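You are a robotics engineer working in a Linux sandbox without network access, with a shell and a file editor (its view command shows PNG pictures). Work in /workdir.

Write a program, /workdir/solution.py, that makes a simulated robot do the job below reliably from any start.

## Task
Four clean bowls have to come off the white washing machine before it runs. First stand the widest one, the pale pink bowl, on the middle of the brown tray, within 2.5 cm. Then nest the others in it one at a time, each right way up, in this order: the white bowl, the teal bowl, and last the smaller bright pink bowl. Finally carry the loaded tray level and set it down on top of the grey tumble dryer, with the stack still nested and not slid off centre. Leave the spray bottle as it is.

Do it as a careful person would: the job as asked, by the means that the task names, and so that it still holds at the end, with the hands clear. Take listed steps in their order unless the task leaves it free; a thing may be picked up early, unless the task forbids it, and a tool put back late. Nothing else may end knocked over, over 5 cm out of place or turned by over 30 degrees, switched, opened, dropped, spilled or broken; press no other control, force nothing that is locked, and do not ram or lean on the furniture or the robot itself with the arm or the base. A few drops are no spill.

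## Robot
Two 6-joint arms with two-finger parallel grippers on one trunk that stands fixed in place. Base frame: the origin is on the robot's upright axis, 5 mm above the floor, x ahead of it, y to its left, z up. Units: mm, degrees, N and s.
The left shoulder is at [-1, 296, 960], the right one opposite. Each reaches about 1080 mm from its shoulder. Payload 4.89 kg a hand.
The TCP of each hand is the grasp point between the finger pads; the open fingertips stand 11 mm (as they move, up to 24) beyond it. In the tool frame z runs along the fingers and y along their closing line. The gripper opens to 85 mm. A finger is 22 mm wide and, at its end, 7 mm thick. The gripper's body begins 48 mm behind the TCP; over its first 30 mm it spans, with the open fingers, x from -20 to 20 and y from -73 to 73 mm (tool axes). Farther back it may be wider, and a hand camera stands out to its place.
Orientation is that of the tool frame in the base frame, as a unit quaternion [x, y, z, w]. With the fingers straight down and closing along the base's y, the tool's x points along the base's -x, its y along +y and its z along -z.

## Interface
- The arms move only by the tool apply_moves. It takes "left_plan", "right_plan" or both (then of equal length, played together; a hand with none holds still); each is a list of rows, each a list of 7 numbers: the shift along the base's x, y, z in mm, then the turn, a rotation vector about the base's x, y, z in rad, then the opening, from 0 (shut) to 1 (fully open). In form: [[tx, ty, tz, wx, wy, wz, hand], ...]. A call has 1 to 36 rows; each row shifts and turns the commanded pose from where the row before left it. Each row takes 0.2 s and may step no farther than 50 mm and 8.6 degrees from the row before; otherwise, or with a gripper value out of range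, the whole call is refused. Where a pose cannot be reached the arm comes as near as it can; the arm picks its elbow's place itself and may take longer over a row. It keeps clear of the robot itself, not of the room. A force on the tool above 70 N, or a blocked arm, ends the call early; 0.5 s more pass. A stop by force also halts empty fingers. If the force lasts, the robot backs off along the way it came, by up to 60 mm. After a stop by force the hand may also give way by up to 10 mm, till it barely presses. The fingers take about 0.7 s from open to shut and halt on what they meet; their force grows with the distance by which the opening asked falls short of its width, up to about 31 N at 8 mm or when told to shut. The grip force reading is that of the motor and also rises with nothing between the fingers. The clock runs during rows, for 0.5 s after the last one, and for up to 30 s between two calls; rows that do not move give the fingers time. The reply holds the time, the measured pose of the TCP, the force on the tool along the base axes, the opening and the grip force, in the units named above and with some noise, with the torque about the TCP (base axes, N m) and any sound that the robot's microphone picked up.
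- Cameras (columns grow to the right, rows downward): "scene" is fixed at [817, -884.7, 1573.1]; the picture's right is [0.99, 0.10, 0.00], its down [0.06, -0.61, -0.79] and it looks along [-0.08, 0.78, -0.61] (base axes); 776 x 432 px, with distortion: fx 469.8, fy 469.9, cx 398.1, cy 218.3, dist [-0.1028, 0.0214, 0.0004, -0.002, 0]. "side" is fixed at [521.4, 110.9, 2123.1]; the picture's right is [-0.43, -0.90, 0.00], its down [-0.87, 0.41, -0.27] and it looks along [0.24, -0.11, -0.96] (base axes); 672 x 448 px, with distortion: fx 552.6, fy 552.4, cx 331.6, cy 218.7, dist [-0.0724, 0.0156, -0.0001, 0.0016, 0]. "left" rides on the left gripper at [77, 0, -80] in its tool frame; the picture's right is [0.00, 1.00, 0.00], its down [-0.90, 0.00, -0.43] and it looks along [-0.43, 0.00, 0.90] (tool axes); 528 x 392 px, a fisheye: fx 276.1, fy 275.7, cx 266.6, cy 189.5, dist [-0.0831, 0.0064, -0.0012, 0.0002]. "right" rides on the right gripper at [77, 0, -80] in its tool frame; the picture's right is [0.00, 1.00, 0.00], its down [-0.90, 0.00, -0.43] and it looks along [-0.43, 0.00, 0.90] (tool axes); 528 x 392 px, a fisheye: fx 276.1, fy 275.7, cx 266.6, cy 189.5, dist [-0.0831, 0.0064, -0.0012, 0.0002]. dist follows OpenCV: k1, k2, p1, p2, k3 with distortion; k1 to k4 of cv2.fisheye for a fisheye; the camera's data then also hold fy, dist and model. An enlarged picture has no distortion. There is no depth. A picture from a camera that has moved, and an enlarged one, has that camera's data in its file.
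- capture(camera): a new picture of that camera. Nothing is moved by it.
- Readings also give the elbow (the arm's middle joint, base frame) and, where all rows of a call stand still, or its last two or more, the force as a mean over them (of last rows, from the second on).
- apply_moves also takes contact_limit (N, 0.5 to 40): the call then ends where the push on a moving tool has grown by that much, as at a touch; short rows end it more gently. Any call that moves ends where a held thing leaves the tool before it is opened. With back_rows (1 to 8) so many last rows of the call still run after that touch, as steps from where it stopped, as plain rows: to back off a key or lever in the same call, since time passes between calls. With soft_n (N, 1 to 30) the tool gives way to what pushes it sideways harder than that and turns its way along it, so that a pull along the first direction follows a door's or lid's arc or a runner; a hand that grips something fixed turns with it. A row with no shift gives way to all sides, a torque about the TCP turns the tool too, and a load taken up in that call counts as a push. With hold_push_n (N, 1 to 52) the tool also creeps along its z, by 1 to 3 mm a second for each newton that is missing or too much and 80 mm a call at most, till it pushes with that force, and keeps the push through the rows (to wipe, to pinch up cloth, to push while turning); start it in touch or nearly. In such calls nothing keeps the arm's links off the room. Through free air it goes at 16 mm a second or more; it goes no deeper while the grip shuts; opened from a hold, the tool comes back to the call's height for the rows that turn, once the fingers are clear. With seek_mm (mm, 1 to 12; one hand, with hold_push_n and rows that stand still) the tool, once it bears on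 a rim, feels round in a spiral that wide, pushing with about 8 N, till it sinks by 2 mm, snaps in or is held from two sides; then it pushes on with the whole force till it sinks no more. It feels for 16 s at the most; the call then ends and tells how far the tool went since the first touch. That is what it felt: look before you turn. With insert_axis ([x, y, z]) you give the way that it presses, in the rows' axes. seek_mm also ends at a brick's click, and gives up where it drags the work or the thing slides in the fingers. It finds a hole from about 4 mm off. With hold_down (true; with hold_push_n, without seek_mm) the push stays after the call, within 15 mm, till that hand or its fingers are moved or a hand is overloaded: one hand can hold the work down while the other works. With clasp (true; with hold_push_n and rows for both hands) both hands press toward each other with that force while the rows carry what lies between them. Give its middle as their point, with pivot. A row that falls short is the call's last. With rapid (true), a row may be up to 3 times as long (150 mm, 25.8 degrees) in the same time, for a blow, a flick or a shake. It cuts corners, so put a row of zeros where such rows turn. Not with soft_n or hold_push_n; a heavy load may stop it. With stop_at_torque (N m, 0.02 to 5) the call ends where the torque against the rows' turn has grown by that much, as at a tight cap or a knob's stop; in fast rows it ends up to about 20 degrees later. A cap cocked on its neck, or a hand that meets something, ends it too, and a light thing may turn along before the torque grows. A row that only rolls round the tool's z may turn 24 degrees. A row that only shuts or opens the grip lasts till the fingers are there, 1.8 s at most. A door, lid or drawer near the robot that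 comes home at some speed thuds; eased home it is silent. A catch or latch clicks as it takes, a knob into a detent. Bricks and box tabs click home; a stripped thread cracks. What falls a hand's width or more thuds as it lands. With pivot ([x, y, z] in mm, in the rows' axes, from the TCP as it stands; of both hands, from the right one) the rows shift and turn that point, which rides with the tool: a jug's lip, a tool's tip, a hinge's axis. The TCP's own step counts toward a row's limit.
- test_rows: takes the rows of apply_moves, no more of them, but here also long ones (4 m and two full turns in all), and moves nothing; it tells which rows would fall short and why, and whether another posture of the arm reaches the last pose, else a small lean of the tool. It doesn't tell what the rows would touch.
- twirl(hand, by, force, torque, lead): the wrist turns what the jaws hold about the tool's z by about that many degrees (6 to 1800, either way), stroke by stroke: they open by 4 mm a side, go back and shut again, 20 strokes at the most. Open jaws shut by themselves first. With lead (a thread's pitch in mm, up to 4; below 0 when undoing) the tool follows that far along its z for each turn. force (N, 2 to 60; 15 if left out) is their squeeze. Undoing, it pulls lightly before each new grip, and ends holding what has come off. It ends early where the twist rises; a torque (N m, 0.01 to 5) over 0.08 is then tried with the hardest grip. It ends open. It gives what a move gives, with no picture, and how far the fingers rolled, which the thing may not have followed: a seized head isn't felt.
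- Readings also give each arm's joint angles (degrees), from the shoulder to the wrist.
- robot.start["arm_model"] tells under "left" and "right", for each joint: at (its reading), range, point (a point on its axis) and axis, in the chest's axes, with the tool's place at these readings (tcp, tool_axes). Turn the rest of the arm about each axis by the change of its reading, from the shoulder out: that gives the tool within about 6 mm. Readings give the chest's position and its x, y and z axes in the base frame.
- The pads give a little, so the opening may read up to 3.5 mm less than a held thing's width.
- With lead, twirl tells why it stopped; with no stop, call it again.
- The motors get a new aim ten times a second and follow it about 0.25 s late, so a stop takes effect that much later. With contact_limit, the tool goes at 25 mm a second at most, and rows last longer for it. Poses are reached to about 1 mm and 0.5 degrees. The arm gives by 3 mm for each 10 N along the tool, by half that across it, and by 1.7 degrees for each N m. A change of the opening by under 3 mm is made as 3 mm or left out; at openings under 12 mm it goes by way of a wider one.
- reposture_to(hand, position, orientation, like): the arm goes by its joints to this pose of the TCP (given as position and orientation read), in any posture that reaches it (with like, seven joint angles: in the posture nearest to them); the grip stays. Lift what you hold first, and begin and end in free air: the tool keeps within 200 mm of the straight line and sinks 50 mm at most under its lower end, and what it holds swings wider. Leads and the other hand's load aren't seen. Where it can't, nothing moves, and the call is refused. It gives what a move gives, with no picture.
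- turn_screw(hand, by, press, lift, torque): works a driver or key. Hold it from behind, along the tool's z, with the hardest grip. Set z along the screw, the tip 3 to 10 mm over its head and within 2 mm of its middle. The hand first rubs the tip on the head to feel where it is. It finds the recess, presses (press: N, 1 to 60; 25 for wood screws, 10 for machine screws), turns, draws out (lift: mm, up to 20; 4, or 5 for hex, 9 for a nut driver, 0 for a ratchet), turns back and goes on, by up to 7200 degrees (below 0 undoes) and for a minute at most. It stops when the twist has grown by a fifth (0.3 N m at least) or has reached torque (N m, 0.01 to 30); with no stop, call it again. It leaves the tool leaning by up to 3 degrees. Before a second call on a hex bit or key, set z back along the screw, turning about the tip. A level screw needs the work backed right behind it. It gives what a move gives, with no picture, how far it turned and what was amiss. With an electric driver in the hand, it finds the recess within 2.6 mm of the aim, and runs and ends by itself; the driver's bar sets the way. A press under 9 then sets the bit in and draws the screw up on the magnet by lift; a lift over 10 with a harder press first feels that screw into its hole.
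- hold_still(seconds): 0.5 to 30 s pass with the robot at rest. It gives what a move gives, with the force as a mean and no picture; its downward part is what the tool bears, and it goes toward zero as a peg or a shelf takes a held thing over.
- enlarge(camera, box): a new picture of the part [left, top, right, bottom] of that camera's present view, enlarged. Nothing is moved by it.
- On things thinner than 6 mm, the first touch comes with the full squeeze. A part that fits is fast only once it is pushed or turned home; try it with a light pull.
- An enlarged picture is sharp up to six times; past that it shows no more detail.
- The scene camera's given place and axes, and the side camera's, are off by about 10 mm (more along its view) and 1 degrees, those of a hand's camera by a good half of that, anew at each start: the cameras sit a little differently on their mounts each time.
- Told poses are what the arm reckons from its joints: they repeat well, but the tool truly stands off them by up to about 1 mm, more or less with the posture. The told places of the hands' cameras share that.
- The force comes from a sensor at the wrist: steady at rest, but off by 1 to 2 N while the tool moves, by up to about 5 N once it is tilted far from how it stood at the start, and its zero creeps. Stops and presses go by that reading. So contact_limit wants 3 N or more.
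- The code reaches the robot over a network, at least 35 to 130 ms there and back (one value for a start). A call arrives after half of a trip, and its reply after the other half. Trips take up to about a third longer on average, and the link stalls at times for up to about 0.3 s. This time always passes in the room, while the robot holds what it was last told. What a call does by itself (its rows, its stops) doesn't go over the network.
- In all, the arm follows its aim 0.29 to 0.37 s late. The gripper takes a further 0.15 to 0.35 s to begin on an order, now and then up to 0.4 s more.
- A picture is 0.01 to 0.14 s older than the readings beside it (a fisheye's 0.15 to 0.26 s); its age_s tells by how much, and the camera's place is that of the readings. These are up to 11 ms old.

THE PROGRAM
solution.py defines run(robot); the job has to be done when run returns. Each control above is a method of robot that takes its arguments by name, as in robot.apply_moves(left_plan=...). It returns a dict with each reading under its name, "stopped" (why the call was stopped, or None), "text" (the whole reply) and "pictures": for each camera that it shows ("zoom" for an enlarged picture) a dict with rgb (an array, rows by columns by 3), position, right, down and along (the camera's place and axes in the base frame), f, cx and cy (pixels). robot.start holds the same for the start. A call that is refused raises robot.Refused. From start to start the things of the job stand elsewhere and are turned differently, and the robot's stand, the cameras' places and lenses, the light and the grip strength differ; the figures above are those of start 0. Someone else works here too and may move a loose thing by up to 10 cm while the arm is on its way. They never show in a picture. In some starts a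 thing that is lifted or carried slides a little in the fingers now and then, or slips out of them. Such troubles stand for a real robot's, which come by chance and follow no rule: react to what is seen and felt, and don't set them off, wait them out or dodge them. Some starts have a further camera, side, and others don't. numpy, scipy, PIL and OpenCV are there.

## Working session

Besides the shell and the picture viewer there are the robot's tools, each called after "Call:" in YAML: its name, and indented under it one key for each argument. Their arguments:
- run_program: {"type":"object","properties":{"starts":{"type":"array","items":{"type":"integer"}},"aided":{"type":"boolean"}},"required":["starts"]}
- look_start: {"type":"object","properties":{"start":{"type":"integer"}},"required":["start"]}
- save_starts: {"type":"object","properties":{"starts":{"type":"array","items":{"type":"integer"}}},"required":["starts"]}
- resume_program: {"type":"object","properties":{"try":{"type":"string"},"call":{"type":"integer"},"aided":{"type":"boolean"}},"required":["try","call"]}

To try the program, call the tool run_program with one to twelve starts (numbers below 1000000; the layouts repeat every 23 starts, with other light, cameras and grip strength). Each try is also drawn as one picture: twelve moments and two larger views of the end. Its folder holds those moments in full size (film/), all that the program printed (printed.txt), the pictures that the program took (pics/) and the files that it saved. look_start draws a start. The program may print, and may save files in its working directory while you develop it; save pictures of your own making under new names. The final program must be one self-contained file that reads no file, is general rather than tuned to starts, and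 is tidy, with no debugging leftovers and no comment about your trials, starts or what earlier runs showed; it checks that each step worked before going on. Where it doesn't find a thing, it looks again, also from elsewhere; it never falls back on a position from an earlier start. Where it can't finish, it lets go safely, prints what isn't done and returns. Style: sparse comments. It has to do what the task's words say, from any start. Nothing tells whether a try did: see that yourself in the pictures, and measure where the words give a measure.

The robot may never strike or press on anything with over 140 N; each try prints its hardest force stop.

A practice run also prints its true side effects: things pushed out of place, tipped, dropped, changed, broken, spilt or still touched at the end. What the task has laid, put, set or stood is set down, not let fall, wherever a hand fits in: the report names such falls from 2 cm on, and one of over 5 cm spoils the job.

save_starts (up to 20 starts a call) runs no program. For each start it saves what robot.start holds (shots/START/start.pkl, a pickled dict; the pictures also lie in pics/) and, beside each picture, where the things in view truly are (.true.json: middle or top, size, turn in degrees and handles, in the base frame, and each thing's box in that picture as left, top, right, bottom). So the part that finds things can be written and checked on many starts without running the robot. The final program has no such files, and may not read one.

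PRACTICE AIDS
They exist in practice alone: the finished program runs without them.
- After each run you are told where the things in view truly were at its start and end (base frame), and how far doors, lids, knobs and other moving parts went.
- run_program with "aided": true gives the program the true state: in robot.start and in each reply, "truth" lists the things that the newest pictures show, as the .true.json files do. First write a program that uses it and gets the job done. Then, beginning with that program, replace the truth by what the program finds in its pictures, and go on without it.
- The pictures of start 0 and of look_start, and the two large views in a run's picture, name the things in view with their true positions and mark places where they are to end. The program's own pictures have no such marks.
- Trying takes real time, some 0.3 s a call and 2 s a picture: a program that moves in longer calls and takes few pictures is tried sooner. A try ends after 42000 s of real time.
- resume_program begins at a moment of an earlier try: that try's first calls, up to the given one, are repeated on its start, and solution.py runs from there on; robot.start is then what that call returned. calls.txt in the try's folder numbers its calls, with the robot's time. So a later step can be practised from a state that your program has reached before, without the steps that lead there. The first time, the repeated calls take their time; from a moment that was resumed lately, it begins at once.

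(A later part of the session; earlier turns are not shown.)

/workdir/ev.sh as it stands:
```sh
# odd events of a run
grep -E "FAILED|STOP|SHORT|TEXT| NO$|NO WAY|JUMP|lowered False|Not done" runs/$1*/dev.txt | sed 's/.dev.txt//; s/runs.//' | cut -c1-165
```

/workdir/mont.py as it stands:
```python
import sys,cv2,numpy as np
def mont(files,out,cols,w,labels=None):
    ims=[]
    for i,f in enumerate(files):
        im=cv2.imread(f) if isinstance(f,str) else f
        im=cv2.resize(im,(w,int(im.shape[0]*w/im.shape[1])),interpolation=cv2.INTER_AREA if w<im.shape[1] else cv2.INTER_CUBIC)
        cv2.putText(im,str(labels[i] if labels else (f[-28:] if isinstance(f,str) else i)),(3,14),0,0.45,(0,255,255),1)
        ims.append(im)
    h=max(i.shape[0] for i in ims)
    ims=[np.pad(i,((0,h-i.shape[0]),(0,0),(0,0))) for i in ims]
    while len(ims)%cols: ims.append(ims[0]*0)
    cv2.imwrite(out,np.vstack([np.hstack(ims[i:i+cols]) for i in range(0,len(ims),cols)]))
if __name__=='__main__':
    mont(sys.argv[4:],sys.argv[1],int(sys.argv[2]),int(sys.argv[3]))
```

Call:
run_program:
  starts: [104,106,108,109,112,97,98,111,110,107,92,128]
  aided: true

```text
start 104: the program ran to its end; ended at 267 s after 166 calls; force stops 0; side effects: none; picture: runs/018_start104/film.png
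truly, at the start (base frame, mm): manicure bowl middle [1080.0, -156.0, 880.0], turned -117.0 degrees; stone tray middle [730.0, -70.0, 863.0], turned -93.0 degrees; rinse bowl middle [1019.0, -322.0, 877.0], turned -2.0 degrees; mixing bowl middle [689.0, -356.0, 877.0], turned -95.0 degrees; mixing bowl middle [835.0, -462.0, 877.0], turned 123.0 degrees; tumble dryer top top [914.0, 420.0, 852.0], turned -93.0 degrees; washing machine program dial middle [598.0, -198.0, 778.0], turned to -0.0 degrees (shut 0.0, open 315.0); laundry liquid bottle middle [941.0, -468.0, 1396.0], turned -93.0 degrees
truly, at the end (base frame, mm): manicure bowl middle [779.0, 343.0, 884.0], turned -116.0 degrees; stone tray middle [783.0, 343.0, 863.0], turned -94.0 degrees; rinse bowl middle [783.0, 340.0, 888.0], turned -2.0 degrees; mixing bowl middle [783.0, 341.0, 907.0], turned -96.0 degrees; mixing bowl middle [783.0, 340.0, 926.0], turned 122.0 degrees; tumble dryer top top [914.0, 420.0, 852.0], turned -93.0 degrees; tumble dryer start button middle [608.0, 182.0, 762.0], slid to -0.0 (shut 0.0, open 2.0); tumble dryer power button middle [614.0, 287.0, 762.0], slid to -0.0 (shut 0.0, open 2.0); tumble dryer program dial middle [615.0, 442.0, 778.0], turned to -0.0 degrees (shut 0.0, open 315.0); washing machine soap drawer middle [700.0, -23.0, 771.0], slid to 0.0 (shut 0.0, open 200.0); hand towel middle [1074.0, 323.0, 1316.0], its own corners [[1017.0, 426.0, 1305.0], [1016.0, 416.0, 1311.0], [999.0, 417.0, 1315.0], [1027.0, 422.0, 1322.0]], 28% lying open; tumble dryer water tank middle [708.0, 620.0, 770.0], slid to 0.0 (shut 0.0, open 200.0)
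truly, parts that move: washing machine program dial turns from 0 (shut) to 315 (open) degrees: -0 at the start, -0 to -0 on the way, -0 at the end; washing machine power button slides from 0 (shut) to 2 (open) mm: -0 at the start, -0 to -0 on the way, -0 at the end; washing machine soap drawer slides from 0 (shut) to 200 (open) mm: 0 at the start, 0 to 0 on the way, 0 at the end; tumble dryer start button slides from 0 (shut) to 2 (open) mm: -0 at the start, -0 to -0 on the way, -0 at the end; tumble dryer power button slides from 0 (shut) to 2 (open) mm: -0 at the start, -0 to -0 on the way, -0 at the end; tumble dryer program dial turns from 0 (shut) to 315 (open) degrees: -0 at the start, -0 to -0 on the way, -0 at the end; washing machine start button slides from 0 (shut) to 2 (open) mm: -0 at the start, -0 to -0 on the way, -0 at the end; tumble dryer water tank slides from 0 (shut) to 200 (open) mm: 0 at the start, 0 to 0 on the way, 0 at the end
END [(-4, 0, 21, 0), (0, -3, 25, 0), (0, -2, 44, 1), (0, -3, 63, 1)] cpu 50

start 106: the program ran to its end; ended at 394 s after 258 calls; force stops 0; side effects: none; picture: runs/018_start106/film.png
truly, at the start (base frame, mm): manicure bowl middle [1004.0, 25.0, 881.0], turned 97.0 degrees; stone tray middle [712.0, 47.0, 864.0], turned 94.0 degrees; rinse bowl middle [1035.0, -206.0, 879.0], turned 136.0 degrees; mixing bowl middle [703.0, -263.0, 879.0], turned 84.0 degrees; mixing bowl middle [890.0, -333.0, 879.0], turned 86.0 degrees; tumble dryer top top [886.0, 512.0, 853.0], turned -88.0 degrees; washing machine program dial middle [629.0, -133.0, 780.0], turned to -0.0 degrees (shut 0.0, open 315.0)
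truly, at the end (base frame, mm): manicure bowl middle [734.0, 387.0, 885.0], turned 96.0 degrees; stone tray middle [739.0, 389.0, 864.0], turned 95.0 degrees; rinse bowl middle [737.0, 388.0, 890.0], turned 141.0 degrees; mixing bowl middle [737.0, 388.0, 908.0], turned 73.0 degrees; mixing bowl middle [737.0, 388.0, 927.0], turned 83.0 degrees; tumble dryer top top [886.0, 512.0, 853.0], turned -88.0 degrees; tumble dryer start button middle [604.0, 247.0, 764.0], slid to -0.0 (shut 0.0, open 2.0); tumble dryer power button middle [600.0, 351.0, 764.0], slid to -0.0 (shut 0.0, open 2.0); tumble dryer program dial middle [586.0, 506.0, 780.0], turned to -0.0 degrees (shut 0.0, open 315.0); washing machine soap drawer middle [714.0, 51.0, 773.0], slid to 0.0 (shut 0.0, open 200.0)
truly, parts that move: washing machine program dial turns from 0 (shut) to 315 (open) degrees: -0 at the start, -0 to -0 on the way, -0 at the end; washing machine soap drawer slides from 0 (shut) to 200 (open) mm: 0 at the start, 0 to 0 on the way, 0 at the end; washing machine power button slides from 0 (shut) to 2 (open) mm: -0 at the start, -0 to -0 on the way, -0 at the end; washing machine start button slides from 0 (shut) to 2 (open) mm: -0 at the start, -0 to -0 on the way, -0 at the end; tumble dryer start button slides from 0 (shut) to 2 (open) mm: -0 at the start, -0 to -0 on the way, -0 at the end; tumble dryer power button slides from 0 (shut) to 2 (open) mm: -0 at the start, -0 to -0 on the way, -0 at the end; tumble dryer program dial turns from 0 (shut) to 315 (open) degrees: -0 at the start, -0 to -0 on the way, -0 at the end; washing machine door turns from 0 (shut) to 130 (open) degrees: 0 at the start, 0 to 0 on the way, 0 at the end
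END [(-5, -2, 21, 0), (-2, -1, 26, 0), (-2, -1, 44, 0), (-2, -1, 63, 1)] cpu 89

start 108: the program ran to its end; ended at 294 s after 186 calls; force stops 0; side effects: none; picture: runs/018_start108/film.png
truly, at the start (base frame, mm): manicure bowl middle [1028.0, -6.0, 887.0], turned -89.0 degrees; stone tray middle [768.0, 14.0, 870.0], turned 83.0 degrees; rinse bowl middle [967.0, -162.0, 885.0], turned 168.0 degrees; mixing bowl middle [721.0, -239.0, 885.0], turned 50.0 degrees; mixing bowl middle [883.0, -331.0, 885.0], turned -95.0 degrees; tumble dryer top top [886.0, 509.0, 859.0], turned -87.0 degrees; washing machine program dial middle [642.0, -141.0, 786.0], turned to -0.0 degrees (shut 0.0, open 315.0)
truly, at the end (base frame, mm): manicure bowl middle [732.0, 379.0, 891.0], turned -74.0 degrees; stone tray middle [737.0, 377.0, 870.0], turned 93.0 degrees; rinse bowl middle [738.0, 378.0, 896.0], turned 179.0 degrees; mixing bowl middle [738.0, 378.0, 913.0], turned 57.0 degrees; mixing bowl middle [737.0, 378.0, 930.0], turned -73.0 degrees; tumble dryer top top [886.0, 509.0, 859.0], turned -87.0 degrees; tumble dryer start button middle [609.0, 238.0, 770.0], slid to -0.0 (shut 0.0, open 2.0); tumble dryer power button middle [603.0, 343.0, 770.0], slid to -0.0 (shut 0.0, open 2.0); tumble dryer program dial middle [587.0, 497.0, 786.0], turned to -0.0 degrees (shut 0.0, open 315.0); glass cleaner spray trigger middle [811.0, 752.0, 1084.0], turned to -0.0 degrees (shut 0.0, open 20.0); glass cleaner spray middle [813.0, 715.0, 994.0], turned -87.0 degrees; washing machine soap drawer middle [724.0, 44.0, 779.0], slid to 0.0 (shut 0.0, open 200.0)
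truly, parts that move: washing machine program dial turns from 0 (shut) to 315 (open) degrees: -0 at the start, -0 to -0 on the way, -0 at the end; washing machine soap drawer slides from 0 (shut) to 200 (open) mm: 0 at the start, 0 to 0 on the way, 0 at the end; washing machine power button slides from 0 (shut) to 2 (open) mm: -0 at the start, -0 to -0 on the way, -0 at the end; washing machine start button slides from 0 (shut) to 2 (open) mm: -0 at the start, -0 to -0 on the way, -0 at the end; tumble dryer start button slides from 0 (shut) to 2 (open) mm: -0 at the start, -0 to -0 on the way, -0 at the end; tumble dryer program dial turns from 0 (shut) to 315 (open) degrees: -0 at the start, -0 to -0 on the way, -0 at the end; tumble dryer power button slides from 0 (shut) to 2 (open) mm: -0 at the start, -0 to -0 on the way, -0 at the end; washing machine door turns from 0 (shut) to 130 (open) degrees: 0 at the start, 0 to 0 on the way, 0 at the end
END [(-5, 2, 21, 0), (1, 1, 26, 0), (1, 1, 43, 0), (0, 1, 60, 2)] cpu 52

start 109: the program ran to its end; ended at 359 s after 225 calls; force stops 0; side effects: none; picture: runs/018_start109/film.png
truly, at the start (base frame, mm): manicure bowl middle [904.0, -62.0, 877.0], turned 67.0 degrees; stone tray middle [689.0, -11.0, 860.0], turned 92.0 degrees; rinse bowl middle [1042.0, -240.0, 874.0], turned 81.0 degrees; mixing bowl middle [700.0, -326.0, 874.0], turned -163.0 degrees; mixing bowl middle [868.0, -363.0, 874.0], turned -44.0 degrees; tumble dryer top top [877.0, 480.0, 849.0], turned -89.0 degrees
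truly, at the end (base frame, mm): manicure bowl middle [752.0, 396.0, 881.0], turned 66.0 degrees; stone tray middle [757.0, 391.0, 860.0], turned 91.0 degrees; rinse bowl middle [753.0, 393.0, 885.0], turned 61.0 degrees; mixing bowl middle [753.0, 393.0, 904.0], turned -157.0 degrees; mixing bowl middle [753.0, 393.0, 923.0], turned -39.0 degrees; tumble dryer top top [877.0, 480.0, 849.0], turned -89.0 degrees; tumble dryer power button middle [589.0, 324.0, 759.0], slid to -0.0 (shut 0.0, open 2.0); tumble dryer start button middle [591.0, 219.0, 759.0], slid to -0.0 (shut 0.0, open 2.0); tumble dryer program dial middle [578.0, 479.0, 775.0], turned to -0.0 degrees (shut 0.0, open 315.0); hand towel middle [1045.0, 397.0, 1313.0], its own corners [[979.0, 494.0, 1302.0], [980.0, 485.0, 1307.0], [962.0, 484.0, 1312.0], [990.0, 491.0, 1319.0]], 28% lying open; tumble dryer water tank middle [656.0, 664.0, 767.0], slid to 0.0 (shut 0.0, open 200.0)
truly, parts that move: washing machine program dial turns from 0 (shut) to 315 (open) degrees: -0 at the start, -0 to -0 on the way, -0 at the end; washing machine power button slides from 0 (shut) to 2 (open) mm: -0 at the start, -0 to -0 on the way, -0 at the end; washing machine start button slides from 0 (shut) to 2 (open) mm: -0 at the start, -0 to -0 on the way, -0 at the end; washing machine soap drawer slides from 0 (shut) to 200 (open) mm: 0 at the start, 0 to 0 on the way, 0 at the end; tumble dryer start button slides from 0 (shut) to 2 (open) mm: -0 at the start, -0 to -0 on the way, -0 at the end; tumble dryer power button slides from 0 (shut) to 2 (open) mm: -0 at the start, -0 to -0 on the way, -0 at the end; tumble dryer program dial turns from 0 (shut) to 315 (open) degrees: -0 at the start, -0 to -0 on the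 way, -0 at the end; washing machine door turns from 0 (shut) to 130 (open) degrees: 0 at the start, 0 to 0 on the way, 0 at the end
END [(-5, 5, 21, 0), (-4, 2, 25, 0), (-4, 2, 44, 1), (-4, 2, 63, 1)] cpu 59

start 112: the program ran to its end; ended at 253 s after 163 calls; force stops 0; side effects: none; picture: runs/018_start112/film.png
truly, at the start (base frame, mm): manicure bowl middle [993.0, -13.0, 887.0], turned 122.0 degrees; stone tray middle [775.0, -48.0, 869.0], turned 90.0 degrees; rinse bowl middle [962.0, -185.0, 884.0], turned -91.0 degrees; mixing bowl middle [668.0, -342.0, 884.0], turned 176.0 degrees; mixing bowl middle [897.0, -399.0, 884.0], turned -122.0 degrees; tumble dryer top top [915.0, 433.0, 858.0], turned -94.0 degrees; washing machine program dial middle [594.0, -182.0, 785.0], turned to -0.0 degrees (shut 0.0, open 315.0); washing machine start button middle [585.0, -442.0, 769.0], slid to -0.0 (shut 0.0, open 2.0); washing machine soap drawer middle [697.0, -8.0, 778.0], slid to 0.0 (shut 0.0, open 200.0)
truly, at the end (base frame, mm): manicure bowl middle [788.0, 360.0, 891.0], turned 116.0 degrees; stone tray middle [794.0, 359.0, 869.0], turned 89.0 degrees; rinse bowl middle [791.0, 359.0, 895.0], turned -90.0 degrees; mixing bowl middle [791.0, 359.0, 914.0], turned 177.0 degrees; mixing bowl middle [791.0, 359.0, 932.0], turned -125.0 degrees; tumble dryer top top [915.0, 433.0, 858.0], turned -94.0 degrees; tumble dryer power button middle [614.0, 303.0, 769.0], slid to -0.0 (shut 0.0, open 2.0); tumble dryer start button middle [607.0, 198.0, 769.0], slid to -0.0 (shut 0.0, open 2.0); tumble dryer program dial middle [616.0, 458.0, 785.0], turned to -0.0 degrees (shut 0.0, open 315.0); glass cleaner spray trigger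 middle [986.0, 676.0, 1084.0], turned to -0.0 degrees (shut 0.0, open 20.0); glass cleaner spray middle [984.0, 639.0, 993.0], turned -94.0 degrees; hand towel middle [1074.0, 335.0, 1323.0], its own corners [[1018.0, 438.0, 1311.0], [1018.0, 428.0, 1317.0], [1000.0, 429.0, 1322.0], [1028.0, 434.0, 1329.0]], 28% lying open; tumble dryer water tank middle [711.0, 635.0, 777.0], slid to 0.0 (shut 0.0, open 200.0); washing machine soap drawer middle [697.0, -8.0, 778.0], slid to 0.0 (shut 0.0, open 200.0)
truly, parts that move: washing machine program dial turns from 0 (shut) to 315 (open) degrees: -0 at the start, -0 to -0 on the way, -0 at the end; washing machine start button slides from 0 (shut) to 2 (open) mm: -0 at the start, -0 to -0 on the way, -0 at the end; washing machine soap drawer slides from 0 (shut) to 200 (open) mm: 0 at the start, 0 to 0 on the way, 0 at the end; washing machine power button slides from 0 (shut) to 2 (open) mm: -0 at the start, -0 to -0 on the way, -0 at the end; tumble dryer program dial turns from 0 (shut) to 315 (open) degrees: -0 at the start, -0 to -0 on the way, -0 at the end; tumble dryer water tank slides from 0 (shut) to 200 (open) mm: 0 at the start, 0 to 0 on the way, 0 at the end; glass cleaner spray trigger turns from 0 (shut) to 20 (open) degrees: -0 at the start, -0 to -0 on the way, -0 at the end; wall safe enter button slides from 0 (shut) to 3 (open) mm: -0 at the start, -0 to -0 on the way, -0 at the end
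END [(-6, 1, 22, 0), (-3, 0, 26, 0), (-3, 0, 45, 0), (-3, 0, 63, 0)] cpu 49

start 97: the program ran to its end; ended at 263 s after 166 calls; force stops 0; side effects: none; picture: runs/018_start97/film.png
truly, at the start (base frame, mm): manicure bowl middle [755.0, -649.0, 879.0], turned -1.0 degrees; stone tray middle [539.0, -551.0, 861.0], turned -126.0 degrees; rinse bowl middle [685.0, -897.0, 876.0], turned -27.0 degrees; mixing bowl middle [380.0, -716.0, 876.0], turned -35.0 degrees; mixing bowl middle [508.0, -867.0, 876.0], turned -146.0 degrees; tumble dryer top top [1024.0, -200.0, 850.0], turned -128.0 degrees; washing machine program dial middle [411.0, -524.0, 777.0], turned to -0.0 degrees (shut 0.0, open 315.0); washing machine soap drawer middle [594.0, -440.0, 770.0], slid to 0.0 (shut 0.0, open 200.0); washing machine power button middle [321.0, -651.0, 761.0], slid to -0.0 (shut 0.0, open 2.0)
truly, at the end (base frame, mm): manicure bowl middle [881.0, -189.0, 883.0], turned -4.0 degrees; stone tray middle [881.0, -193.0, 861.0], turned -126.0 degrees; rinse bowl middle [882.0, -193.0, 887.0], turned -24.0 degrees; mixing bowl middle [883.0, -193.0, 906.0], turned -35.0 degrees; mixing bowl middle [882.0, -193.0, 924.0], turned -145.0 degrees; tumble dryer top top [1024.0, -200.0, 850.0], turned -128.0 degrees; tumble dryer program dial middle [793.0, -10.0, 777.0], turned to -0.0 degrees (shut 0.0, open 315.0); tumble dryer power button middle [703.0, -137.0, 761.0], slid to -0.0 (shut 0.0, open 2.0); hand towel middle [1100.0, -372.0, 1315.0], its own corners [[1112.0, -255.0, 1303.0], [1106.0, -263.0, 1309.0], [1092.0, -252.0, 1314.0], [1118.0, -264.0, 1321.0]], 28% lying open; tumble dryer start button middle [637.0, -219.0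, 761.0], slid to -0.0 (shut 0.0, open 2.0); glass cleaner spray trigger middle [1189.0, -177.0, 1076.0], turned to -0.0 degrees (shut 0.0, open 20.0); hand towel middle [944.0, -568.0, 1315.0], its own corners [[956.0, -451.0, 1303.0], [951.0, -459.0, 1309.0], [937.0, -448.0, 1314.0], [962.0, -460.0, 1321.0]], 28% lying open; tumble dryer water tank middle [971.0, 82.0, 769.0], slid to 0.0 (shut 0.0, open 200.0); glass cleaner spray middle [1167.0, -206.0, 985.0], turned -128.0 degrees
truly, parts that move: washing machine program dial turns from 0 (shut) to 315 (open) degrees: -0 at the start, -0 to -0 on the way, -0 at the end; washing machine soap drawer slides from 0 (shut) to 200 (open) mm: 0 at the start, 0 to 0 on the way, 0 at the end; washing machine power button slides from 0 (shut) to 2 (open) mm: -0 at the start, -0 to -0 on the way, -0 at the end; tumble dryer start button slides from 0 (shut) to 2 (open) mm: -0 at the start, -0 to -0 on the way, -0 at the end; tumble dryer power button slides from 0 (shut) to 2 (open) mm: -0 at the start, -0 to -0 on the way, -0 at the end; tumble dryer program dial turns from 0 (shut) to 315 (open) degrees: -0 at the start, -0 to -0 on the way, -0 at the end; washing machine start button slides from 0 (shut) to 2 (open) mm: -0 at the start, -0 to -0 on the way, -0 at the end; tumble dryer water tank slides from 0 (shut) to 200 (open) mm: 0 at the start, 0 to 0 on the way, 0 at the end
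END [(0, 4, 22, 0), (1, 0, 26, 0), (2, 0, 45, 1), (1, 0, 63, 1)] cpu 49

start 98: the program ran to its end; ended at 297 s after 180 calls; force stops 0; side effects: none; picture: runs/018_start98/film.png
truly, at the start (base frame, mm): manicure bowl middle [836.0, -43.0, 872.0], turned 155.0 degrees; stone tray middle [608.0, 70.0, 855.0], turned -150.0 degrees; rinse bowl middle [675.0, -259.0, 869.0], turned -47.0 degrees; mixing bowl middle [395.0, -60.0, 869.0], turned 131.0 degrees; mixing bowl middle [476.0, -230.0, 869.0], turned -23.0 degrees; tumble dryer top top [1117.0, 316.0, 844.0], turned -139.0 degrees; laundry liquid bottle middle [505.0, -328.0, 1388.0], turned -139.0 degrees; washing powder box middle [633.0, -365.0, 1394.0], turned -140.0 degrees; washing machine program dial middle [456.0, 106.0, 770.0], turned to -0.0 degrees (shut 0.0, open 315.0); washing powder box middle [759.0, -256.0, 1394.0], turned -139.0 degrees; washing machine soap drawer middle [652.0, 157.0, 763.0], slid to 0.0 (shut 0.0, open 200.0)
truly, at the end (base frame, mm): manicure bowl middle [914.0, 356.0, 876.0], turned 165.0 degrees; stone tray middle [920.0, 352.0, 855.0], turned -138.0 degrees; rinse bowl middle [920.0, 352.0, 880.0], turned -36.0 degrees; mixing bowl middle [920.0, 352.0, 895.0], turned 144.0 degrees; mixing bowl middle [920.0, 352.0, 913.0], turned -4.0 degrees; tumble dryer top top [1117.0, 316.0, 844.0], turned -139.0 degrees; tumble dryer start button middle [733.0, 366.0, 754.0], slid to -0.0 (shut 0.0, open 2.0); washing machine soap drawer middle [652.0, 157.0, 763.0], slid to 0.0 (shut 0.0, open 200.0); tumble dryer program dial middle [923.0, 544.0, 770.0], turned to -0.0 degrees (shut 0.0, open 315.0); tumble dryer power button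 middle [812.0, 436.0, 754.0], slid to -0.0 (shut 0.0, open 2.0); tumble dryer water tank middle [1115.0, 604.0, 762.0], slid to 0.0 (shut 0.0, open 200.0); washing machine program dial middle [456.0, 106.0, 770.0], turned to -0.0 degrees (shut 0.0, open 315.0)
truly, parts that move: washing machine program dial turns from 0 (shut) to 315 (open) degrees: -0 at the start, -0 to -0 on the way, -0 at the end; washing machine soap drawer slides from 0 (shut) to 200 (open) mm: 0 at the start, 0 to 0 on the way, 0 at the end; washing machine start button slides from 0 (shut) to 2 (open) mm: -0 at the start, -0 to -0 on the way, -0 at the end; washing machine power button slides from 0 (shut) to 2 (open) mm: -0 at the start, -0 to -0 on the way, -0 at the end; tumble dryer start button slides from 0 (shut) to 2 (open) mm: -0 at the start, -0 to -0 on the way, -0 at the end; tumble dryer program dial turns from 0 (shut) to 315 (open) degrees: -0 at the start, -0 to -0 on the way, -0 at the end; tumble dryer water tank slides from 0 (shut) to 200 (open) mm: 0 at the start, 0 to 0 on the way, 0 at the end; tumble dryer door turns from 0 (shut) to 130 (open) degrees: 0 at the start, 0 to 0 on the way, 0 at the end
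END [(-6, 4, 21, 0), (0, 0, 25, 0), (0, 0, 40, 0), (0, 0, 58, 0)] cpu 59

start 111: the program ran to its end; ended at 293 s after 163 calls; force stops 0; side effects: none; picture: runs/018_start111/film.png
truly, at the start (base frame, mm): manicure bowl middle [705.0, 777.0, 883.0], turned 114.0 degrees; stone tray middle [509.0, 522.0, 866.0], turned -65.0 degrees; rinse bowl middle [783.0, 590.0, 881.0], turned -108.0 degrees; mixing bowl middle [668.0, 333.0, 881.0], turned 90.0 degrees; mixing bowl middle [855.0, 390.0, 881.0], turned -179.0 degrees; tumble dryer top top [252.0, 986.0, 855.0], turned -42.0 degrees; washing machine soap drawer middle [463.0, 542.0, 775.0], slid to 0.0 (shut 0.0, open 200.0); tumble dryer start button middle [246.0, 599.0, 766.0], slid to -0.0 (shut 0.0, open 2.0); tumble dryer power button middle [168.0, 670.0, 766.0], slid to -0.0 (shut 0.0, open 2.0); washing machine program dial middle [536.0, 354.0, 782.0], turned to -0.0 degrees (shut 0.0, open 315.0); hand towel middle [613.0, 884.0, 1319.0], its own corners [[498.0, 903.0, 1308.0], [505.0, 897.0, 1314.0], [493.0, 883.0, 1318.0], [507.0, 908.0, 1325.0]], 28% lying open
truly, at the end (base frame, mm): manicure bowl middle [239.0, 732.0, 887.0], turned 139.0 degrees; stone tray middle [240.0, 734.0, 866.0], turned -42.0 degrees; rinse bowl middle [239.0, 738.0, 892.0], turned -85.0 degrees; mixing bowl middle [239.0, 738.0, 910.0], turned 111.0 degrees; mixing bowl middle [239.0, 738.0, 930.0], turned -159.0 degrees; tumble dryer top top [252.0, 986.0, 855.0], turned -42.0 degrees; washing machine soap drawer middle [463.0, 542.0, 775.0], slid to 0.0 (shut 0.0, open 200.0); washing machine program dial middle [536.0, 354.0, 782.0], turned to -0.0 degrees (shut 0.0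, open 315.0); tumble dryer program dial middle [48.0, 768.0, 782.0], turned to -0.0 degrees (shut 0.0, open 315.0); glass cleaner spray trigger middle [233.0, 1158.0, 1080.0], turned to -0.0 degrees (shut 0.0, open 20.0); glass cleaner spray middle [260.0, 1134.0, 990.0], turned -42.0 degrees; tumble dryer water tank middle [-33.0, 952.0, 774.0], slid to 0.0 (shut 0.0, open 200.0); hand towel middle [428.0, 1051.0, 1319.0], its own corners [[312.0, 1070.0, 1308.0], [319.0, 1064.0, 1314.0], [307.0, 1051.0, 1318.0], [321.0, 1076.0, 1325.0]], 28% lying open
truly, parts that move: washing machine soap drawer slides from 0 (shut) to 200 (open) mm: 0 at the start, 0 to 0 on the way, 0 at the end; tumble dryer start button slides from 0 (shut) to 2 (open) mm: -0 at the start, -0 to -0 on the way, -0 at the end; tumble dryer power button slides from 0 (shut) to 2 (open) mm: -0 at the start, -0 to -0 on the way, -0 at the end; washing machine program dial turns from 0 (shut) to 315 (open) degrees: -0 at the start, -0 to -0 on the way, -0 at the end; washing machine power button slides from 0 (shut) to 2 (open) mm: -0 at the start, -0 to -0 on the way, -0 at the end; washing machine start button slides from 0 (shut) to 2 (open) mm: -0 at the start, -0 to -0 on the way, -0 at the end; washing machine door turns from 0 (shut) to 130 (open) degrees: 0 at the start, 0 to 0 on the way, 0 at the end; tumble dryer program dial turns from 0 (shut) to 315 (open) degrees: -0 at the start, -0 to -0 on the way, -0 at the end
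END [(-1, -2, 21, 0), (-1, 4, 26, 0), (-1, 4, 44, 0), (-1, 4, 64, 1)] cpu 82

start 110: the program ran to its end; ended at 269 s after 164 calls; force stops 0; side effects: none; picture: runs/018_start110/film.png
truly, at the start (base frame, mm): manicure bowl middle [1033.0, 28.0, 870.0], turned 116.0 degrees; stone tray middle [741.0, 11.0, 853.0], turned 125.0 degrees; rinse bowl middle [1069.0, -184.0, 868.0], turned 109.0 degrees; mixing bowl middle [756.0, -294.0, 868.0], turned -106.0 degrees; mixing bowl middle [921.0, -298.0, 868.0], turned 173.0 degrees; tumble dryer top top [869.0, 545.0, 842.0], turned -85.0 degrees; washing machine program dial middle [644.0, -111.0, 769.0], turned to -0.0 degrees (shut 0.0, open 315.0); tumble dryer power button middle [592.0, 371.0, 753.0], slid to -0.0 (shut 0.0, open 2.0); washing machine soap drawer middle [720.0, 77.0, 762.0], slid to 0.0 (shut 0.0, open 200.0)
truly, at the end (base frame, mm): manicure bowl middle [720.0, 414.0, 874.0], turned 88.0 degrees; stone tray middle [724.0, 412.0, 853.0], turned 95.0 degrees; rinse bowl middle [722.0, 415.0, 879.0], turned 82.0 degrees; mixing bowl middle [722.0, 415.0, 897.0], turned -134.0 degrees; mixing bowl middle [722.0, 415.0, 915.0], turned 145.0 degrees; tumble dryer top top [869.0, 545.0, 842.0], turned -85.0 degrees; tumble dryer start button middle [600.0, 267.0, 753.0], slid to -0.0 (shut 0.0, open 2.0); tumble dryer power button middle [592.0, 371.0, 753.0], slid to -0.0 (shut 0.0, open 2.0); tumble dryer program dial middle [571.0, 525.0, 769.0], turned to -0.0 degrees (shut 0.0, open 315.0); washing machine soap drawer middle [720.0, 77.0, 762.0], slid to 0.0 (shut 0.0, open 200.0)
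truly, parts that move: washing machine program dial turns from 0 (shut) to 315 (open) degrees: -0 at the start, -0 to -0 on the way, -0 at the end; tumble dryer power button slides from 0 (shut) to 2 (open) mm: -0 at the start, -0 to -0 on the way, -0 at the end; washing machine soap drawer slides from 0 (shut) to 200 (open) mm: 0 at the start, 0 to 0 on the way, 0 at the end; washing machine power button slides from 0 (shut) to 2 (open) mm: -0 at the start, -0 to -0 on the way, -0 at the end; washing machine start button slides from 0 (shut) to 2 (open) mm: -0 at the start, -0 to -0 on the way, -0 at the end; tumble dryer start button slides from 0 (shut) to 2 (open) mm: -0 at the start, -0 to -0 on the way, -0 at the end; tumble dryer program dial turns from 0 (shut) to 315 (open) degrees: -0 at the start, -0 to -0 on the way, -0 at the end; tumble dryer water tank slides from 0 (shut) to 200 (open) mm: 0 at the start, 0 to 0 on the way, 0 at the end
END [(-4, 2, 21, 0), (-2, 3, 26, 0), (-2, 3, 44, 0), (-2, 3, 62, 2)] cpu 49

start 107: the program ran to its end; ended at 281 s after 165 calls; force stops 0; side effects: none; picture: runs/018_start107/film.png
truly, at the start (base frame, mm): manicure bowl middle [848.0, 641.0, 876.0], turned -23.0 degrees; stone tray middle [618.0, 448.0, 859.0], turned -48.0 degrees; rinse bowl middle [1023.0, 447.0, 874.0], turned -156.0 degrees; mixing bowl middle [783.0, 206.0, 874.0], turned -138.0 degrees; mixing bowl middle [907.0, 278.0, 874.0], turned -138.0 degrees; tumble dryer top top [397.0, 922.0, 848.0], turned -48.0 degrees; hand towel middle [746.0, 784.0, 1312.0], its own corners [[633.0, 815.0, 1301.0], [640.0, 808.0, 1307.0], [627.0, 796.0, 1311.0], [643.0, 819.0, 1318.0]], 28% lying open
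truly, at the end (base frame, mm): manicure bowl middle [352.0, 691.0, 880.0], turned -22.0 degrees; stone tray middle [357.0, 696.0, 859.0], turned -48.0 degrees; rinse bowl middle [355.0, 694.0, 885.0], turned -156.0 degrees; mixing bowl middle [355.0, 694.0, 903.0], turned -139.0 degrees; mixing bowl middle [356.0, 694.0, 918.0], turned -139.0 degrees; tumble dryer top top [397.0, 922.0, 848.0], turned -48.0 degrees; tumble dryer start button middle [352.0, 538.0, 759.0], slid to -0.0 (shut 0.0, open 2.0); washing machine soap drawer middle [563.0, 459.0, 768.0], slid to 0.0 (shut 0.0, open 200.0); glass cleaner spray trigger middle [435.0, 1052.0, 1073.0], turned to -0.0 degrees (shut 0.0, open 20.0); tumble dryer power button middle [282.0, 616.0, 759.0], slid to -0.0 (shut 0.0, open 2.0); washing machine program dial middle [616.0, 264.0, 775.0], turned to -0.0 degrees (shut 0.0, open 315.0); glass cleaner spray middle [459.0, 1025.0, 983.0], turned -48.0 degrees; tumble dryer program dial middle [172.0, 725.0, 775.0], turned to -0.0 degrees (shut 0.0, open 315.0); hand towel middle [579.0, 969.0, 1312.0], its own corners [[466.0, 1000.0, 1301.0], [472.0, 993.0, 1307.0], [459.0, 981.0, 1311.0], [475.0, 1004.0, 1318.0]], 28% lying open; tumble dryer water tank middle [110.0, 917.0, 767.0], slid to 0.0 (shut 0.0, open 200.0); hand towel middle [411.0, 1154.0, 1312.0], its own corners [[298.0, 1185.0, 1301.0], [304.0, 1178.0, 1307.0], [291.0, 1166.0, 1311.0], [308.0, 1190.0, 1318.0]], 29% lying open
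truly, parts that move: glass cleaner spray trigger turns from 0 (shut) to 20 (open) degrees: -0 at the start, -0 to -0 on the way, -0 at the end; washing machine program dial turns from 0 (shut) to 315 (open) degrees: -0 at the start, -0 to -0 on the way, -0 at the end; washing machine power button slides from 0 (shut) to 2 (open) mm: -0 at the start, -0 to -0 on the way, -0 at the end; washing machine soap drawer slides from 0 (shut) to 200 (open) mm: 0 at the start, 0 to 0 on the way, 0 at the end; washing machine start button slides from 0 (shut) to 2 (open) mm: -0 at the start, -0 to -0 on the way, -0 at the end; tumble dryer start button slides from 0 (shut) to 2 (open) mm: -0 at the start, -0 to -0 on the way, -0 at the end; tumble dryer power button slides from 0 (shut) to 2 (open) mm: -0 at the start, -0 to -0 on the way, -0 at the end; washing machine door turns from 0 (shut) to 130 (open) degrees: 0 at the start, 0 to 0 on the way, 0 at the end
END [(-5, -5, 21, 0), (-2, -2, 26, 0), (-2, -2, 44, 0), (-1, -2, 59, 0)] cpu 50

start 92: the program ran to its end; ended at 277 s after 164 calls; force stops 0; side effects: none; picture: runs/018_start92/film.png
truly, at the start (base frame, mm): manicure bowl middle [901.0, -41.0, 887.0], turned -99.0 degrees; stone tray middle [739.0, -8.0, 870.0], turned -95.0 degrees; rinse bowl middle [1006.0, -268.0, 885.0], turned 88.0 degrees; mixing bowl middle [654.0, -294.0, 885.0], turned -155.0 degrees; mixing bowl middle [808.0, -351.0, 885.0], turned 175.0 degrees; tumble dryer top top [936.0, 460.0, 859.0], turned -95.0 degrees; washing machine program dial middle [601.0, -147.0, 786.0], turned to -0.0 degrees (shut 0.0, open 315.0); laundry liquid bottle middle [936.0, -428.0, 1403.0], turned -95.0 degrees
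truly, at the end (base frame, mm): manicure bowl middle [763.0, 357.0, 891.0], turned -99.0 degrees; stone tray middle [767.0, 356.0, 870.0], turned -96.0 degrees; rinse bowl middle [766.0, 358.0, 896.0], turned 90.0 degrees; mixing bowl middle [766.0, 359.0, 915.0], turned -156.0 degrees; mixing bowl middle [766.0, 358.0, 931.0], turned 176.0 degrees; tumble dryer top top [936.0, 460.0, 859.0], turned -95.0 degrees; tumble dryer start button middle [623.0, 232.0, 770.0], slid to -0.0 (shut 0.0, open 2.0); tumble dryer program dial middle [638.0, 492.0, 786.0], turned to -0.0 degrees (shut 0.0, open 315.0); washing machine soap drawer middle [708.0, 24.0, 779.0], slid to 0.0 (shut 0.0, open 200.0)
truly, parts that move: washing machine program dial turns from 0 (shut) to 315 (open) degrees: -0 at the start, -0 to -0 on the way, -0 at the end; washing machine soap drawer slides from 0 (shut) to 200 (open) mm: 0 at the start, 0 to 0 on the way, 0 at the end; tumble dryer start button slides from 0 (shut) to 2 (open) mm: -0 at the start, -0 to -0 on the way, -0 at the end; tumble dryer power button slides from 0 (shut) to 2 (open) mm: -0 at the start, -0 to -0 on the way, -0 at the end; washing machine power button slides from 0 (shut) to 2 (open) mm: -0 at the start, -0 to -0 on the way, -0 at the end; washing machine start button slides from 0 (shut) to 2 (open) mm: -0 at the start, -0 to -0 on the way, -0 at the end; tumble dryer program dial turns from 0 (shut) to 315 (open) degrees: -0 at the start, -0 to -0 on the way, -0 at the end; tumble dryer water tank slides from 0 (shut) to 200 (open) mm: 0 at the start, 0 to 0 on the way, 0 at the end
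END [(-4, 1, 21, 0), (-1, 2, 26, 0), (-1, 3, 45, 1), (-1, 2, 61, 1)] cpu 47

start 128: the program ran to its end; ended at 267 s after 164 calls; force stops 0; side effects: none; picture: runs/018_start128/film.png
truly, at the start (base frame, mm): manicure bowl middle [1059.0, -80.0, 881.0], turned -45.0 degrees; stone tray middle [791.0, -140.0, 864.0], turned -2.0 degrees; rinse bowl middle [1099.0, -315.0, 878.0], turned 154.0 degrees; mixing bowl middle [754.0, -384.0, 878.0], turned 74.0 degrees; mixing bowl middle [916.0, -415.0, 878.0], turned 18.0 degrees; tumble dryer top top [986.0, 427.0, 853.0], turned -92.0 degrees; washing machine soap drawer middle [782.0, -21.0, 772.0], slid to 0.0 (shut 0.0, open 200.0)
truly, at the end (base frame, mm): manicure bowl middle [826.0, 309.0, 885.0], turned -136.0 degrees; stone tray middle [827.0, 311.0, 864.0], turned -92.0 degrees; rinse bowl middle [829.0, 303.0, 889.0], turned 66.0 degrees; mixing bowl middle [829.0, 303.0, 906.0], turned -16.0 degrees; mixing bowl middle [829.0, 303.0, 925.0], turned -76.0 degrees; tumble dryer top top [986.0, 427.0, 853.0], turned -92.0 degrees; tumble dryer start button middle [685.0, 182.0, 763.0], slid to -0.0 (shut 0.0, open 2.0); tumble dryer power button middle [689.0, 287.0, 763.0], slid to -0.0 (shut 0.0, open 2.0); tumble dryer program dial middle [687.0, 443.0, 779.0], turned to -0.0 degrees (shut 0.0, open 315.0); glass cleaner spray trigger middle [1105.0, 557.0, 1078.0], turned to -0.0 degrees (shut 0.0, open 20.0); washing machine soap drawer middle [782.0, -21.0, 772.0], slid to 0.0 (shut 0.0, open 200.0); glass cleaner spray middle [1104.0, 520.0, 988.0], turned -92.0 degrees
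truly, parts that move: washing machine soap drawer slides from 0 (shut) to 200 (open) mm: 0 at the start, 0 to 0 on the way, 0 at the end; washing machine program dial turns from 0 (shut) to 315 (open) degrees: -0 at the start, -0 to -0 on the way, -0 at the end; tumble dryer start button slides from 0 (shut) to 2 (open) mm: -0 at the start, -0 to -0 on the way, -0 at the end; tumble dryer power button slides from 0 (shut) to 2 (open) mm: -0 at the start, -0 to -0 on the way, -0 at the end; washing machine power button slides from 0 (shut) to 2 (open) mm: -0 at the start, -0 to -0 on the way, -0 at the end; washing machine start button slides from 0 (shut) to 2 (open) mm: -0 at the start, -0 to -0 on the way, -0 at the end; washing machine door turns from 0 (shut) to 130 (open) degrees: 0 at the start, 0 to 0 on the way, 0 at the end; tumble dryer program dial turns from 0 (shut) to 315 (open) degrees: -0 at the start, -0 to -0 on the way, -0 at the end
END [(-1, -2, 21, 0), (2, -8, 25, 0), (2, -8, 42, 0), (2, -8, 61, 0)] cpu 48
```

```bash
cd /workdir; sh ev.sh 018; grep -h "room err" runs/018*/dev.txt; python mont.py tmp/v.png 4 450 runs/018*/clutter.png
```

```text
018_start106:[23] gone? white bowl [1036 -205  903] err [ 0.6  1.2 -1.7] tilt 0/0.0 q 0.24 0.23 0.18 0.36 seen 0.79 NO
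018_start106:[24] pick/review white bowl [1052 -196  900] err [17.4 10.4 -4.5] tilt 0/0.7 q 0.17 0.23 0.12 0.09 seen 0.36 NO
018_start106:[26] pick/review white bowl [ 960 -107  906] err [-75.7  99.5   1.9] tilt 0/0.8 q 0.05 0.06 0.05 0.96 seen 1.00 NO
018_start106:[34] gone? white bowl [ 959 -111  904] err [-73.9  93.4  -0.6] tilt 0/6.1 q 0.05 0.05 0.06 0.83 seen 1.32 NO
018_start106:[35] put/review white bowl [ 958 -112  904] err [-75.4  92.7  -0.3] tilt 0/5.9 q 0.04 0.03 0.01 0.95 seen 1.00 NO
018_start106:[36] put/review white bowl [1032  -79  904] err [ -3.3 127.3  -0.6] tilt 0/1.8 q 0.11 0.12 0.08 0.95 seen 1.00 NO
018_start106:[37] put/review white bowl [1030  -99  904] err [ -5.3 109.   -0.1] tilt 0/5.1 q 0.15 0.14 0.14 0.97 seen 0.86 NO
018_start106:[37] put/review white bowl [1047  126  905] err [ 12.1 331.8   1. ] tilt 0/0.6 q 0.22 0.25 0.25 0.95 seen 0.46 NO
018_start106:[38] put/review white bowl [ 974 -152  921] err [-63.3  66.4  19.6] tilt 0/29.5 q 0.08 0.08 0.06 0.97 seen 1.00 NO
018_start106:[39] put/review white bowl [1018  -93  922] err [-23.5 115.1  18.3] tilt 0/14.6 q 0.15 0.16 0.10 0.96 seen 1.00 NO
018_start106:[40] put/review white bowl [ 941 -121  956] err [-100.5   88.    53.1] tilt 0/16.6 q 0.18 0.20 0.18 0.98 seen 1.00 NO
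018_start106:[45] put/review white bowl [ 954 -110  902] err [-79.2  94.   -1.6] tilt 0/5.6 q 0.04 0.03 0.02 0.95 seen 1.00 NO
018_start106:[46] put/review white bowl [1035  -78  903] err [ -1.3 128.7  -1.5] tilt 0/2.2 q 0.11 0.12 0.08 0.94 seen 1.00 NO
018_start106:[47] put/review white bowl [1032  -99  904] err [ -3.8 109.2  -0.4] tilt 0/5.1 q 0.14 0.14 0.15 0.96 seen 0.86 NO
018_start106:[47] put/review white bowl [1050  126  904] err [ 14.7 331.6  -0.7] tilt 0/0.8 q 0.22 0.25 0.24 0.96 seen 0.46 NO
018_start106:[48] put/review white bowl [986 -98 920] err [-48.5 114.3  16. ] tilt 0/13.9 q 0.14 0.14 0.16 0.96 seen 1.00 NO
018_start106:[49] put/review white bowl [ 972 -109  943] err [-69.   99.6  39.2] tilt 0/15.5 q 0.19 0.20 0.21 0.96 seen 1.00 NO
018_start106:[50] put/review white bowl [1026  -89  917] err [-15.1 119.6  13.9] tilt 0/14.9 q 0.15 0.15 0.10 0.96 seen 1.00 NO
018_start106:[55] put/review white bowl [ 956 -110  905] err [-77.2  95.3   0.8] tilt 0/5.3 q 0.04 0.04 0.02 0.97 seen 1.00 NO
018_start106:[56] put/review white bowl [1036  -75  901] err [  0.2 130.6  -3.3] tilt 0/1.3 q 0.10 0.10 0.07 0.95 seen 1.00 NO
018_start106:[57] put/review white bowl [1035  -99  903] err [ -1.5 109.4  -0.9] tilt 0/5.2 q 0.14 0.14 0.14 0.98 seen 0.86 NO
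018_start106:[58] put/review white bowl [1035  -78  904] err [ -1.9 127.8   0. ] tilt 0/3.4 q 0.12 0.12 0.08 0.95 seen 1.00 NO
018_start106:[59] put/review white bowl [ 938 -122  958] err [-103.7   86.5   54.7] tilt 0/15.4 q 0.17 0.18 0.20 0.97 seen 1.00 NO
018_start106:[60] put/review white bowl [ 957 -155  929] err [-82.1  64.2  28.6] tilt 0/32.2 q 0.09 0.10 0.07 0.98 seen 1.00 NO
018_start106:[61] put/review white bowl [1008 -167  902] err [-27.3  53.    1.8] tilt 0/33.7 q 0.01 0.01 0.00 0.98 seen 1.00 NO
018_start106:[66] put/review white bowl [ 960 -115  906] err [-73.1  89.2   1.6] tilt 0/6.7 q 0.04 0.03 0.03 0.97 seen 1.00 NO
018_start106:[67] put/review white bowl [1032 -206  906] err [-2.8  0.2  2.2] tilt 0/0.2 q 0.31 0.24 0.23 0.85 seen 1.00 NO
018_start106:[68] put/review white bowl [1025  -80  904] err [-11.  125.7  -0.1] tilt 0/3.3 q 0.13 0.13 0.08 0.97 seen 1.00 NO
018_start106:[69] put/review white bowl [1022  -97  904] err [-13.6 109.3   0. ] tilt 0/2.0 q 0.12 0.12 0.07 0.98 seen 1.00 NO
018_start106:[70] put/review white bowl [ 987 -102  915] err [-48.4 109.3  11.4] tilt 0/11.6 q 0.14 0.15 0.07 0.98 seen 1.00 NO
018_start106:[71] put/review white bowl [ 953 -169  927] err [-80.6  42.8  23.1] tilt 0/14.0 q 0.13 0.22 0.22 0.95 seen 1.00 NO
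018_start106:[72] put/review white bowl [ 983 -198  913] err [-44.    7.4  10.3] tilt 0/17.6 q 0.09 0.22 0.22 0.74 seen 1.00 NO
018_start106:[76] put/review white bowl [ 966 -101  910] err [-66.3 104.2   5.9] tilt 0/5.5 q 0.15 0.15 0.15 0.95 seen 1.00 NO
018_start106:[148] STOP stopped in row 10 (right hand): the held thing left the tool; the commanded pose is now the measured one
018_start106:[152] seek teal bowl [689 -97 934] err [ 4.2 52.  29.3] tilt 0/3.7 q 0.06 0.10 0.06 0.32 seen 0.79 NO
018_start106:[223] STOP stopped in row 9 (right hand): the held thing left the tool; the commanded pose is now the measured one
018_start108:[153] STOP stopped in row 8 (right hand): the held thing left the tool; the commanded pose is now the measured one
018_start109:[63] STOP stopped in row 15 (right hand): the held thing left the tool; the commanded pose is now the measured one
018_start109:[68] seek white bowl [813 -91 933] err [-5.8  5.  33.2] tilt 0/4.5 q 0.00 0.00 0.00 0.00 seen 0.00 NO
018_start109:[68] seek white bowl [811 -89 928] err [-6.5  2.9 28.6] tilt 0/4.7 q 0.22 0.20 0.21 0.88 seen 0.84 NO
018_start109:[144] STOP stopped in row 6 (right hand): the held thing left the tool; the commanded pose is now the measured one
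018_start109:[189] STOP stopped in row 8 (left hand): the held thing left the tool; the commanded pose is now the measured one
018_start110:[98] put/see_held teal bowl [ 748 -139  929] err [ 0.2 -2.9 -0.4] tilt 1/0.9 q 0.85 0.82 0.74 0.91 seen 0.41 NO
018_start111:[154] GO FAILED left [ 389.7  583.1 1076.4]
018_start111:[154] GO FAILED left [ 423.6  627.3 1076.4]
018_start111:[154] GO FAILED left [ 353.6  535.2 1190.2]
018_start111:[154] GO FAILED left [ 401.1  571.7 1190.2]
018_start111:[154] WATCH FAILED left [238.8 734.  855. ]
018_start128:[77] STOP stopped in row 7 (right hand): the held thing left the tool; the commanded pose is now the measured one
018_start98:[80] seek white bowl [608  71 906] err [1.9 1.2 0.5] tilt 0/0.6 q 0.62 0.80 0.68 0.45 seen 1.00 NO
018_start98:[85] JUMP 2 [-13. -60.   0.] yaw 1.0 hands [106, 218, 88, 218]
[18] room err [-2.4 -0.4 -1. ] -0.7 clutter 28
[19] room err [-1.9 -0.3 -0.8] 0.2 clutter 18
[19] room err [-0. -1. -1.] -0.4 clutter 57
[19] room err [-0.6 -1.9 -0.4] 0.3 clutter 38
[19] room err [-0.1 -0.6 -2.5] 0.3 clutter 27
[19] room err [-0.1  0.6 -0.4] -0.0 clutter 24
[19] room err [ 1.1 -0.8 -0. ] -0.5 clutter 54
[19] room err [-1.6  0.1 -0.8] 0.4 clutter 34
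[19] room err [ 1.1 -0.5 -0.2] 0.0 clutter 52
[18] room err [-3.5  2.  -2.4] 0.0 clutter 49
[19] room err [-1.2 -0.3  0.4] -0.6 clutter 46
[18] room err [-1.  -0.5 -0.4] 0.6 clutter 26
```

View /workdir/tmp/v.png

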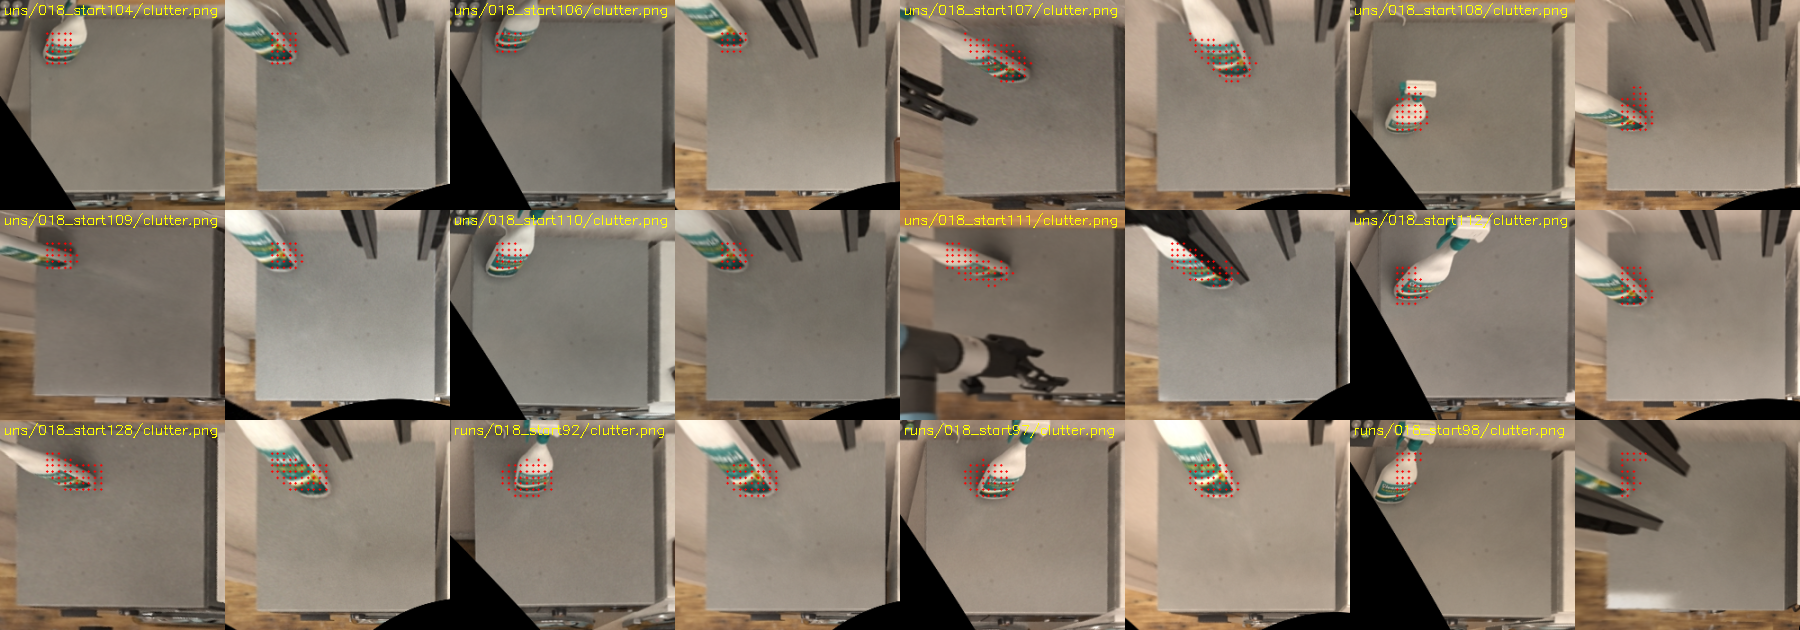

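Call:
save_starts:
  starts: [38,41,61,64,84,87,130,133,153,156,42,65,51,52,74,75,176,179,199,202]

```text
shots/38: start.pkl, pics/000_scene.true.json, pics/000_right.true.json, pics/000_left.true.json, pics/000_side.true.json
shots/41: start.pkl, pics/000_scene.true.json, pics/000_right.true.json, pics/000_left.true.json, pics/000_side.true.json
shots/61: start.pkl, pics/000_scene.true.json, pics/000_right.true.json, pics/000_left.true.json, pics/000_side.true.json
shots/64: start.pkl, pics/000_scene.true.json, pics/000_right.true.json, pics/000_left.true.json, pics/000_side.true.json
shots/84: start.pkl, pics/000_scene.true.json, pics/000_right.true.json, pics/000_left.true.json, pics/000_side.true.json
shots/87: start.pkl, pics/000_scene.true.json, pics/000_right.true.json, pics/000_left.true.json, pics/000_side.true.json
shots/130: start.pkl, pics/000_scene.true.json, pics/000_right.true.json, pics/000_left.true.json, pics/000_side.true.json
shots/133: start.pkl, pics/000_scene.true.json, pics/000_right.true.json, pics/000_left.true.json, pics/000_side.true.json
shots/153: start.pkl, pics/000_scene.true.json, pics/000_right.true.json, pics/000_left.true.json, pics/000_side.true.json
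shots/156: start.pkl, pics/000_scene.true.json, pics/000_right.true.json, pics/000_left.true.json, pics/000_side.true.json
shots/42: start.pkl, pics/000_scene.true.json, pics/000_right.true.json, pics/000_left.true.json, pics/000_side.true.json
shots/65: start.pkl, pics/000_scene.true.json, pics/000_right.true.json, pics/000_left.true.json, pics/000_side.true.json
shots/51: start.pkl, pics/000_scene.true.json, pics/000_right.true.json, pics/000_left.true.json, pics/000_side.true.json
shots/52: start.pkl, pics/000_scene.true.json, pics/000_right.true.json, pics/000_left.true.json, pics/000_side.true.json
shots/74: start.pkl, pics/000_scene.true.json, pics/000_right.true.json, pics/000_left.true.json, pics/000_side.true.json
shots/75: start.pkl, pics/000_scene.true.json, pics/000_right.true.json, pics/000_left.true.json, pics/000_side.true.json
shots/176: start.pkl, pics/000_scene.true.json, pics/000_right.true.json, pics/000_left.true.json, pics/000_side.true.json
shots/179: start.pkl, pics/000_scene.true.json, pics/000_right.true.json, pics/000_left.true.json, pics/000_side.true.json
shots/199: start.pkl, pics/000_scene.true.json, pics/000_right.true.json, pics/000_left.true.json, pics/000_side.true.json
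shots/202: start.pkl, pics/000_scene.true.json, pics/000_right.true.json, pics/000_left.true.json, pics/000_side.true.json
```

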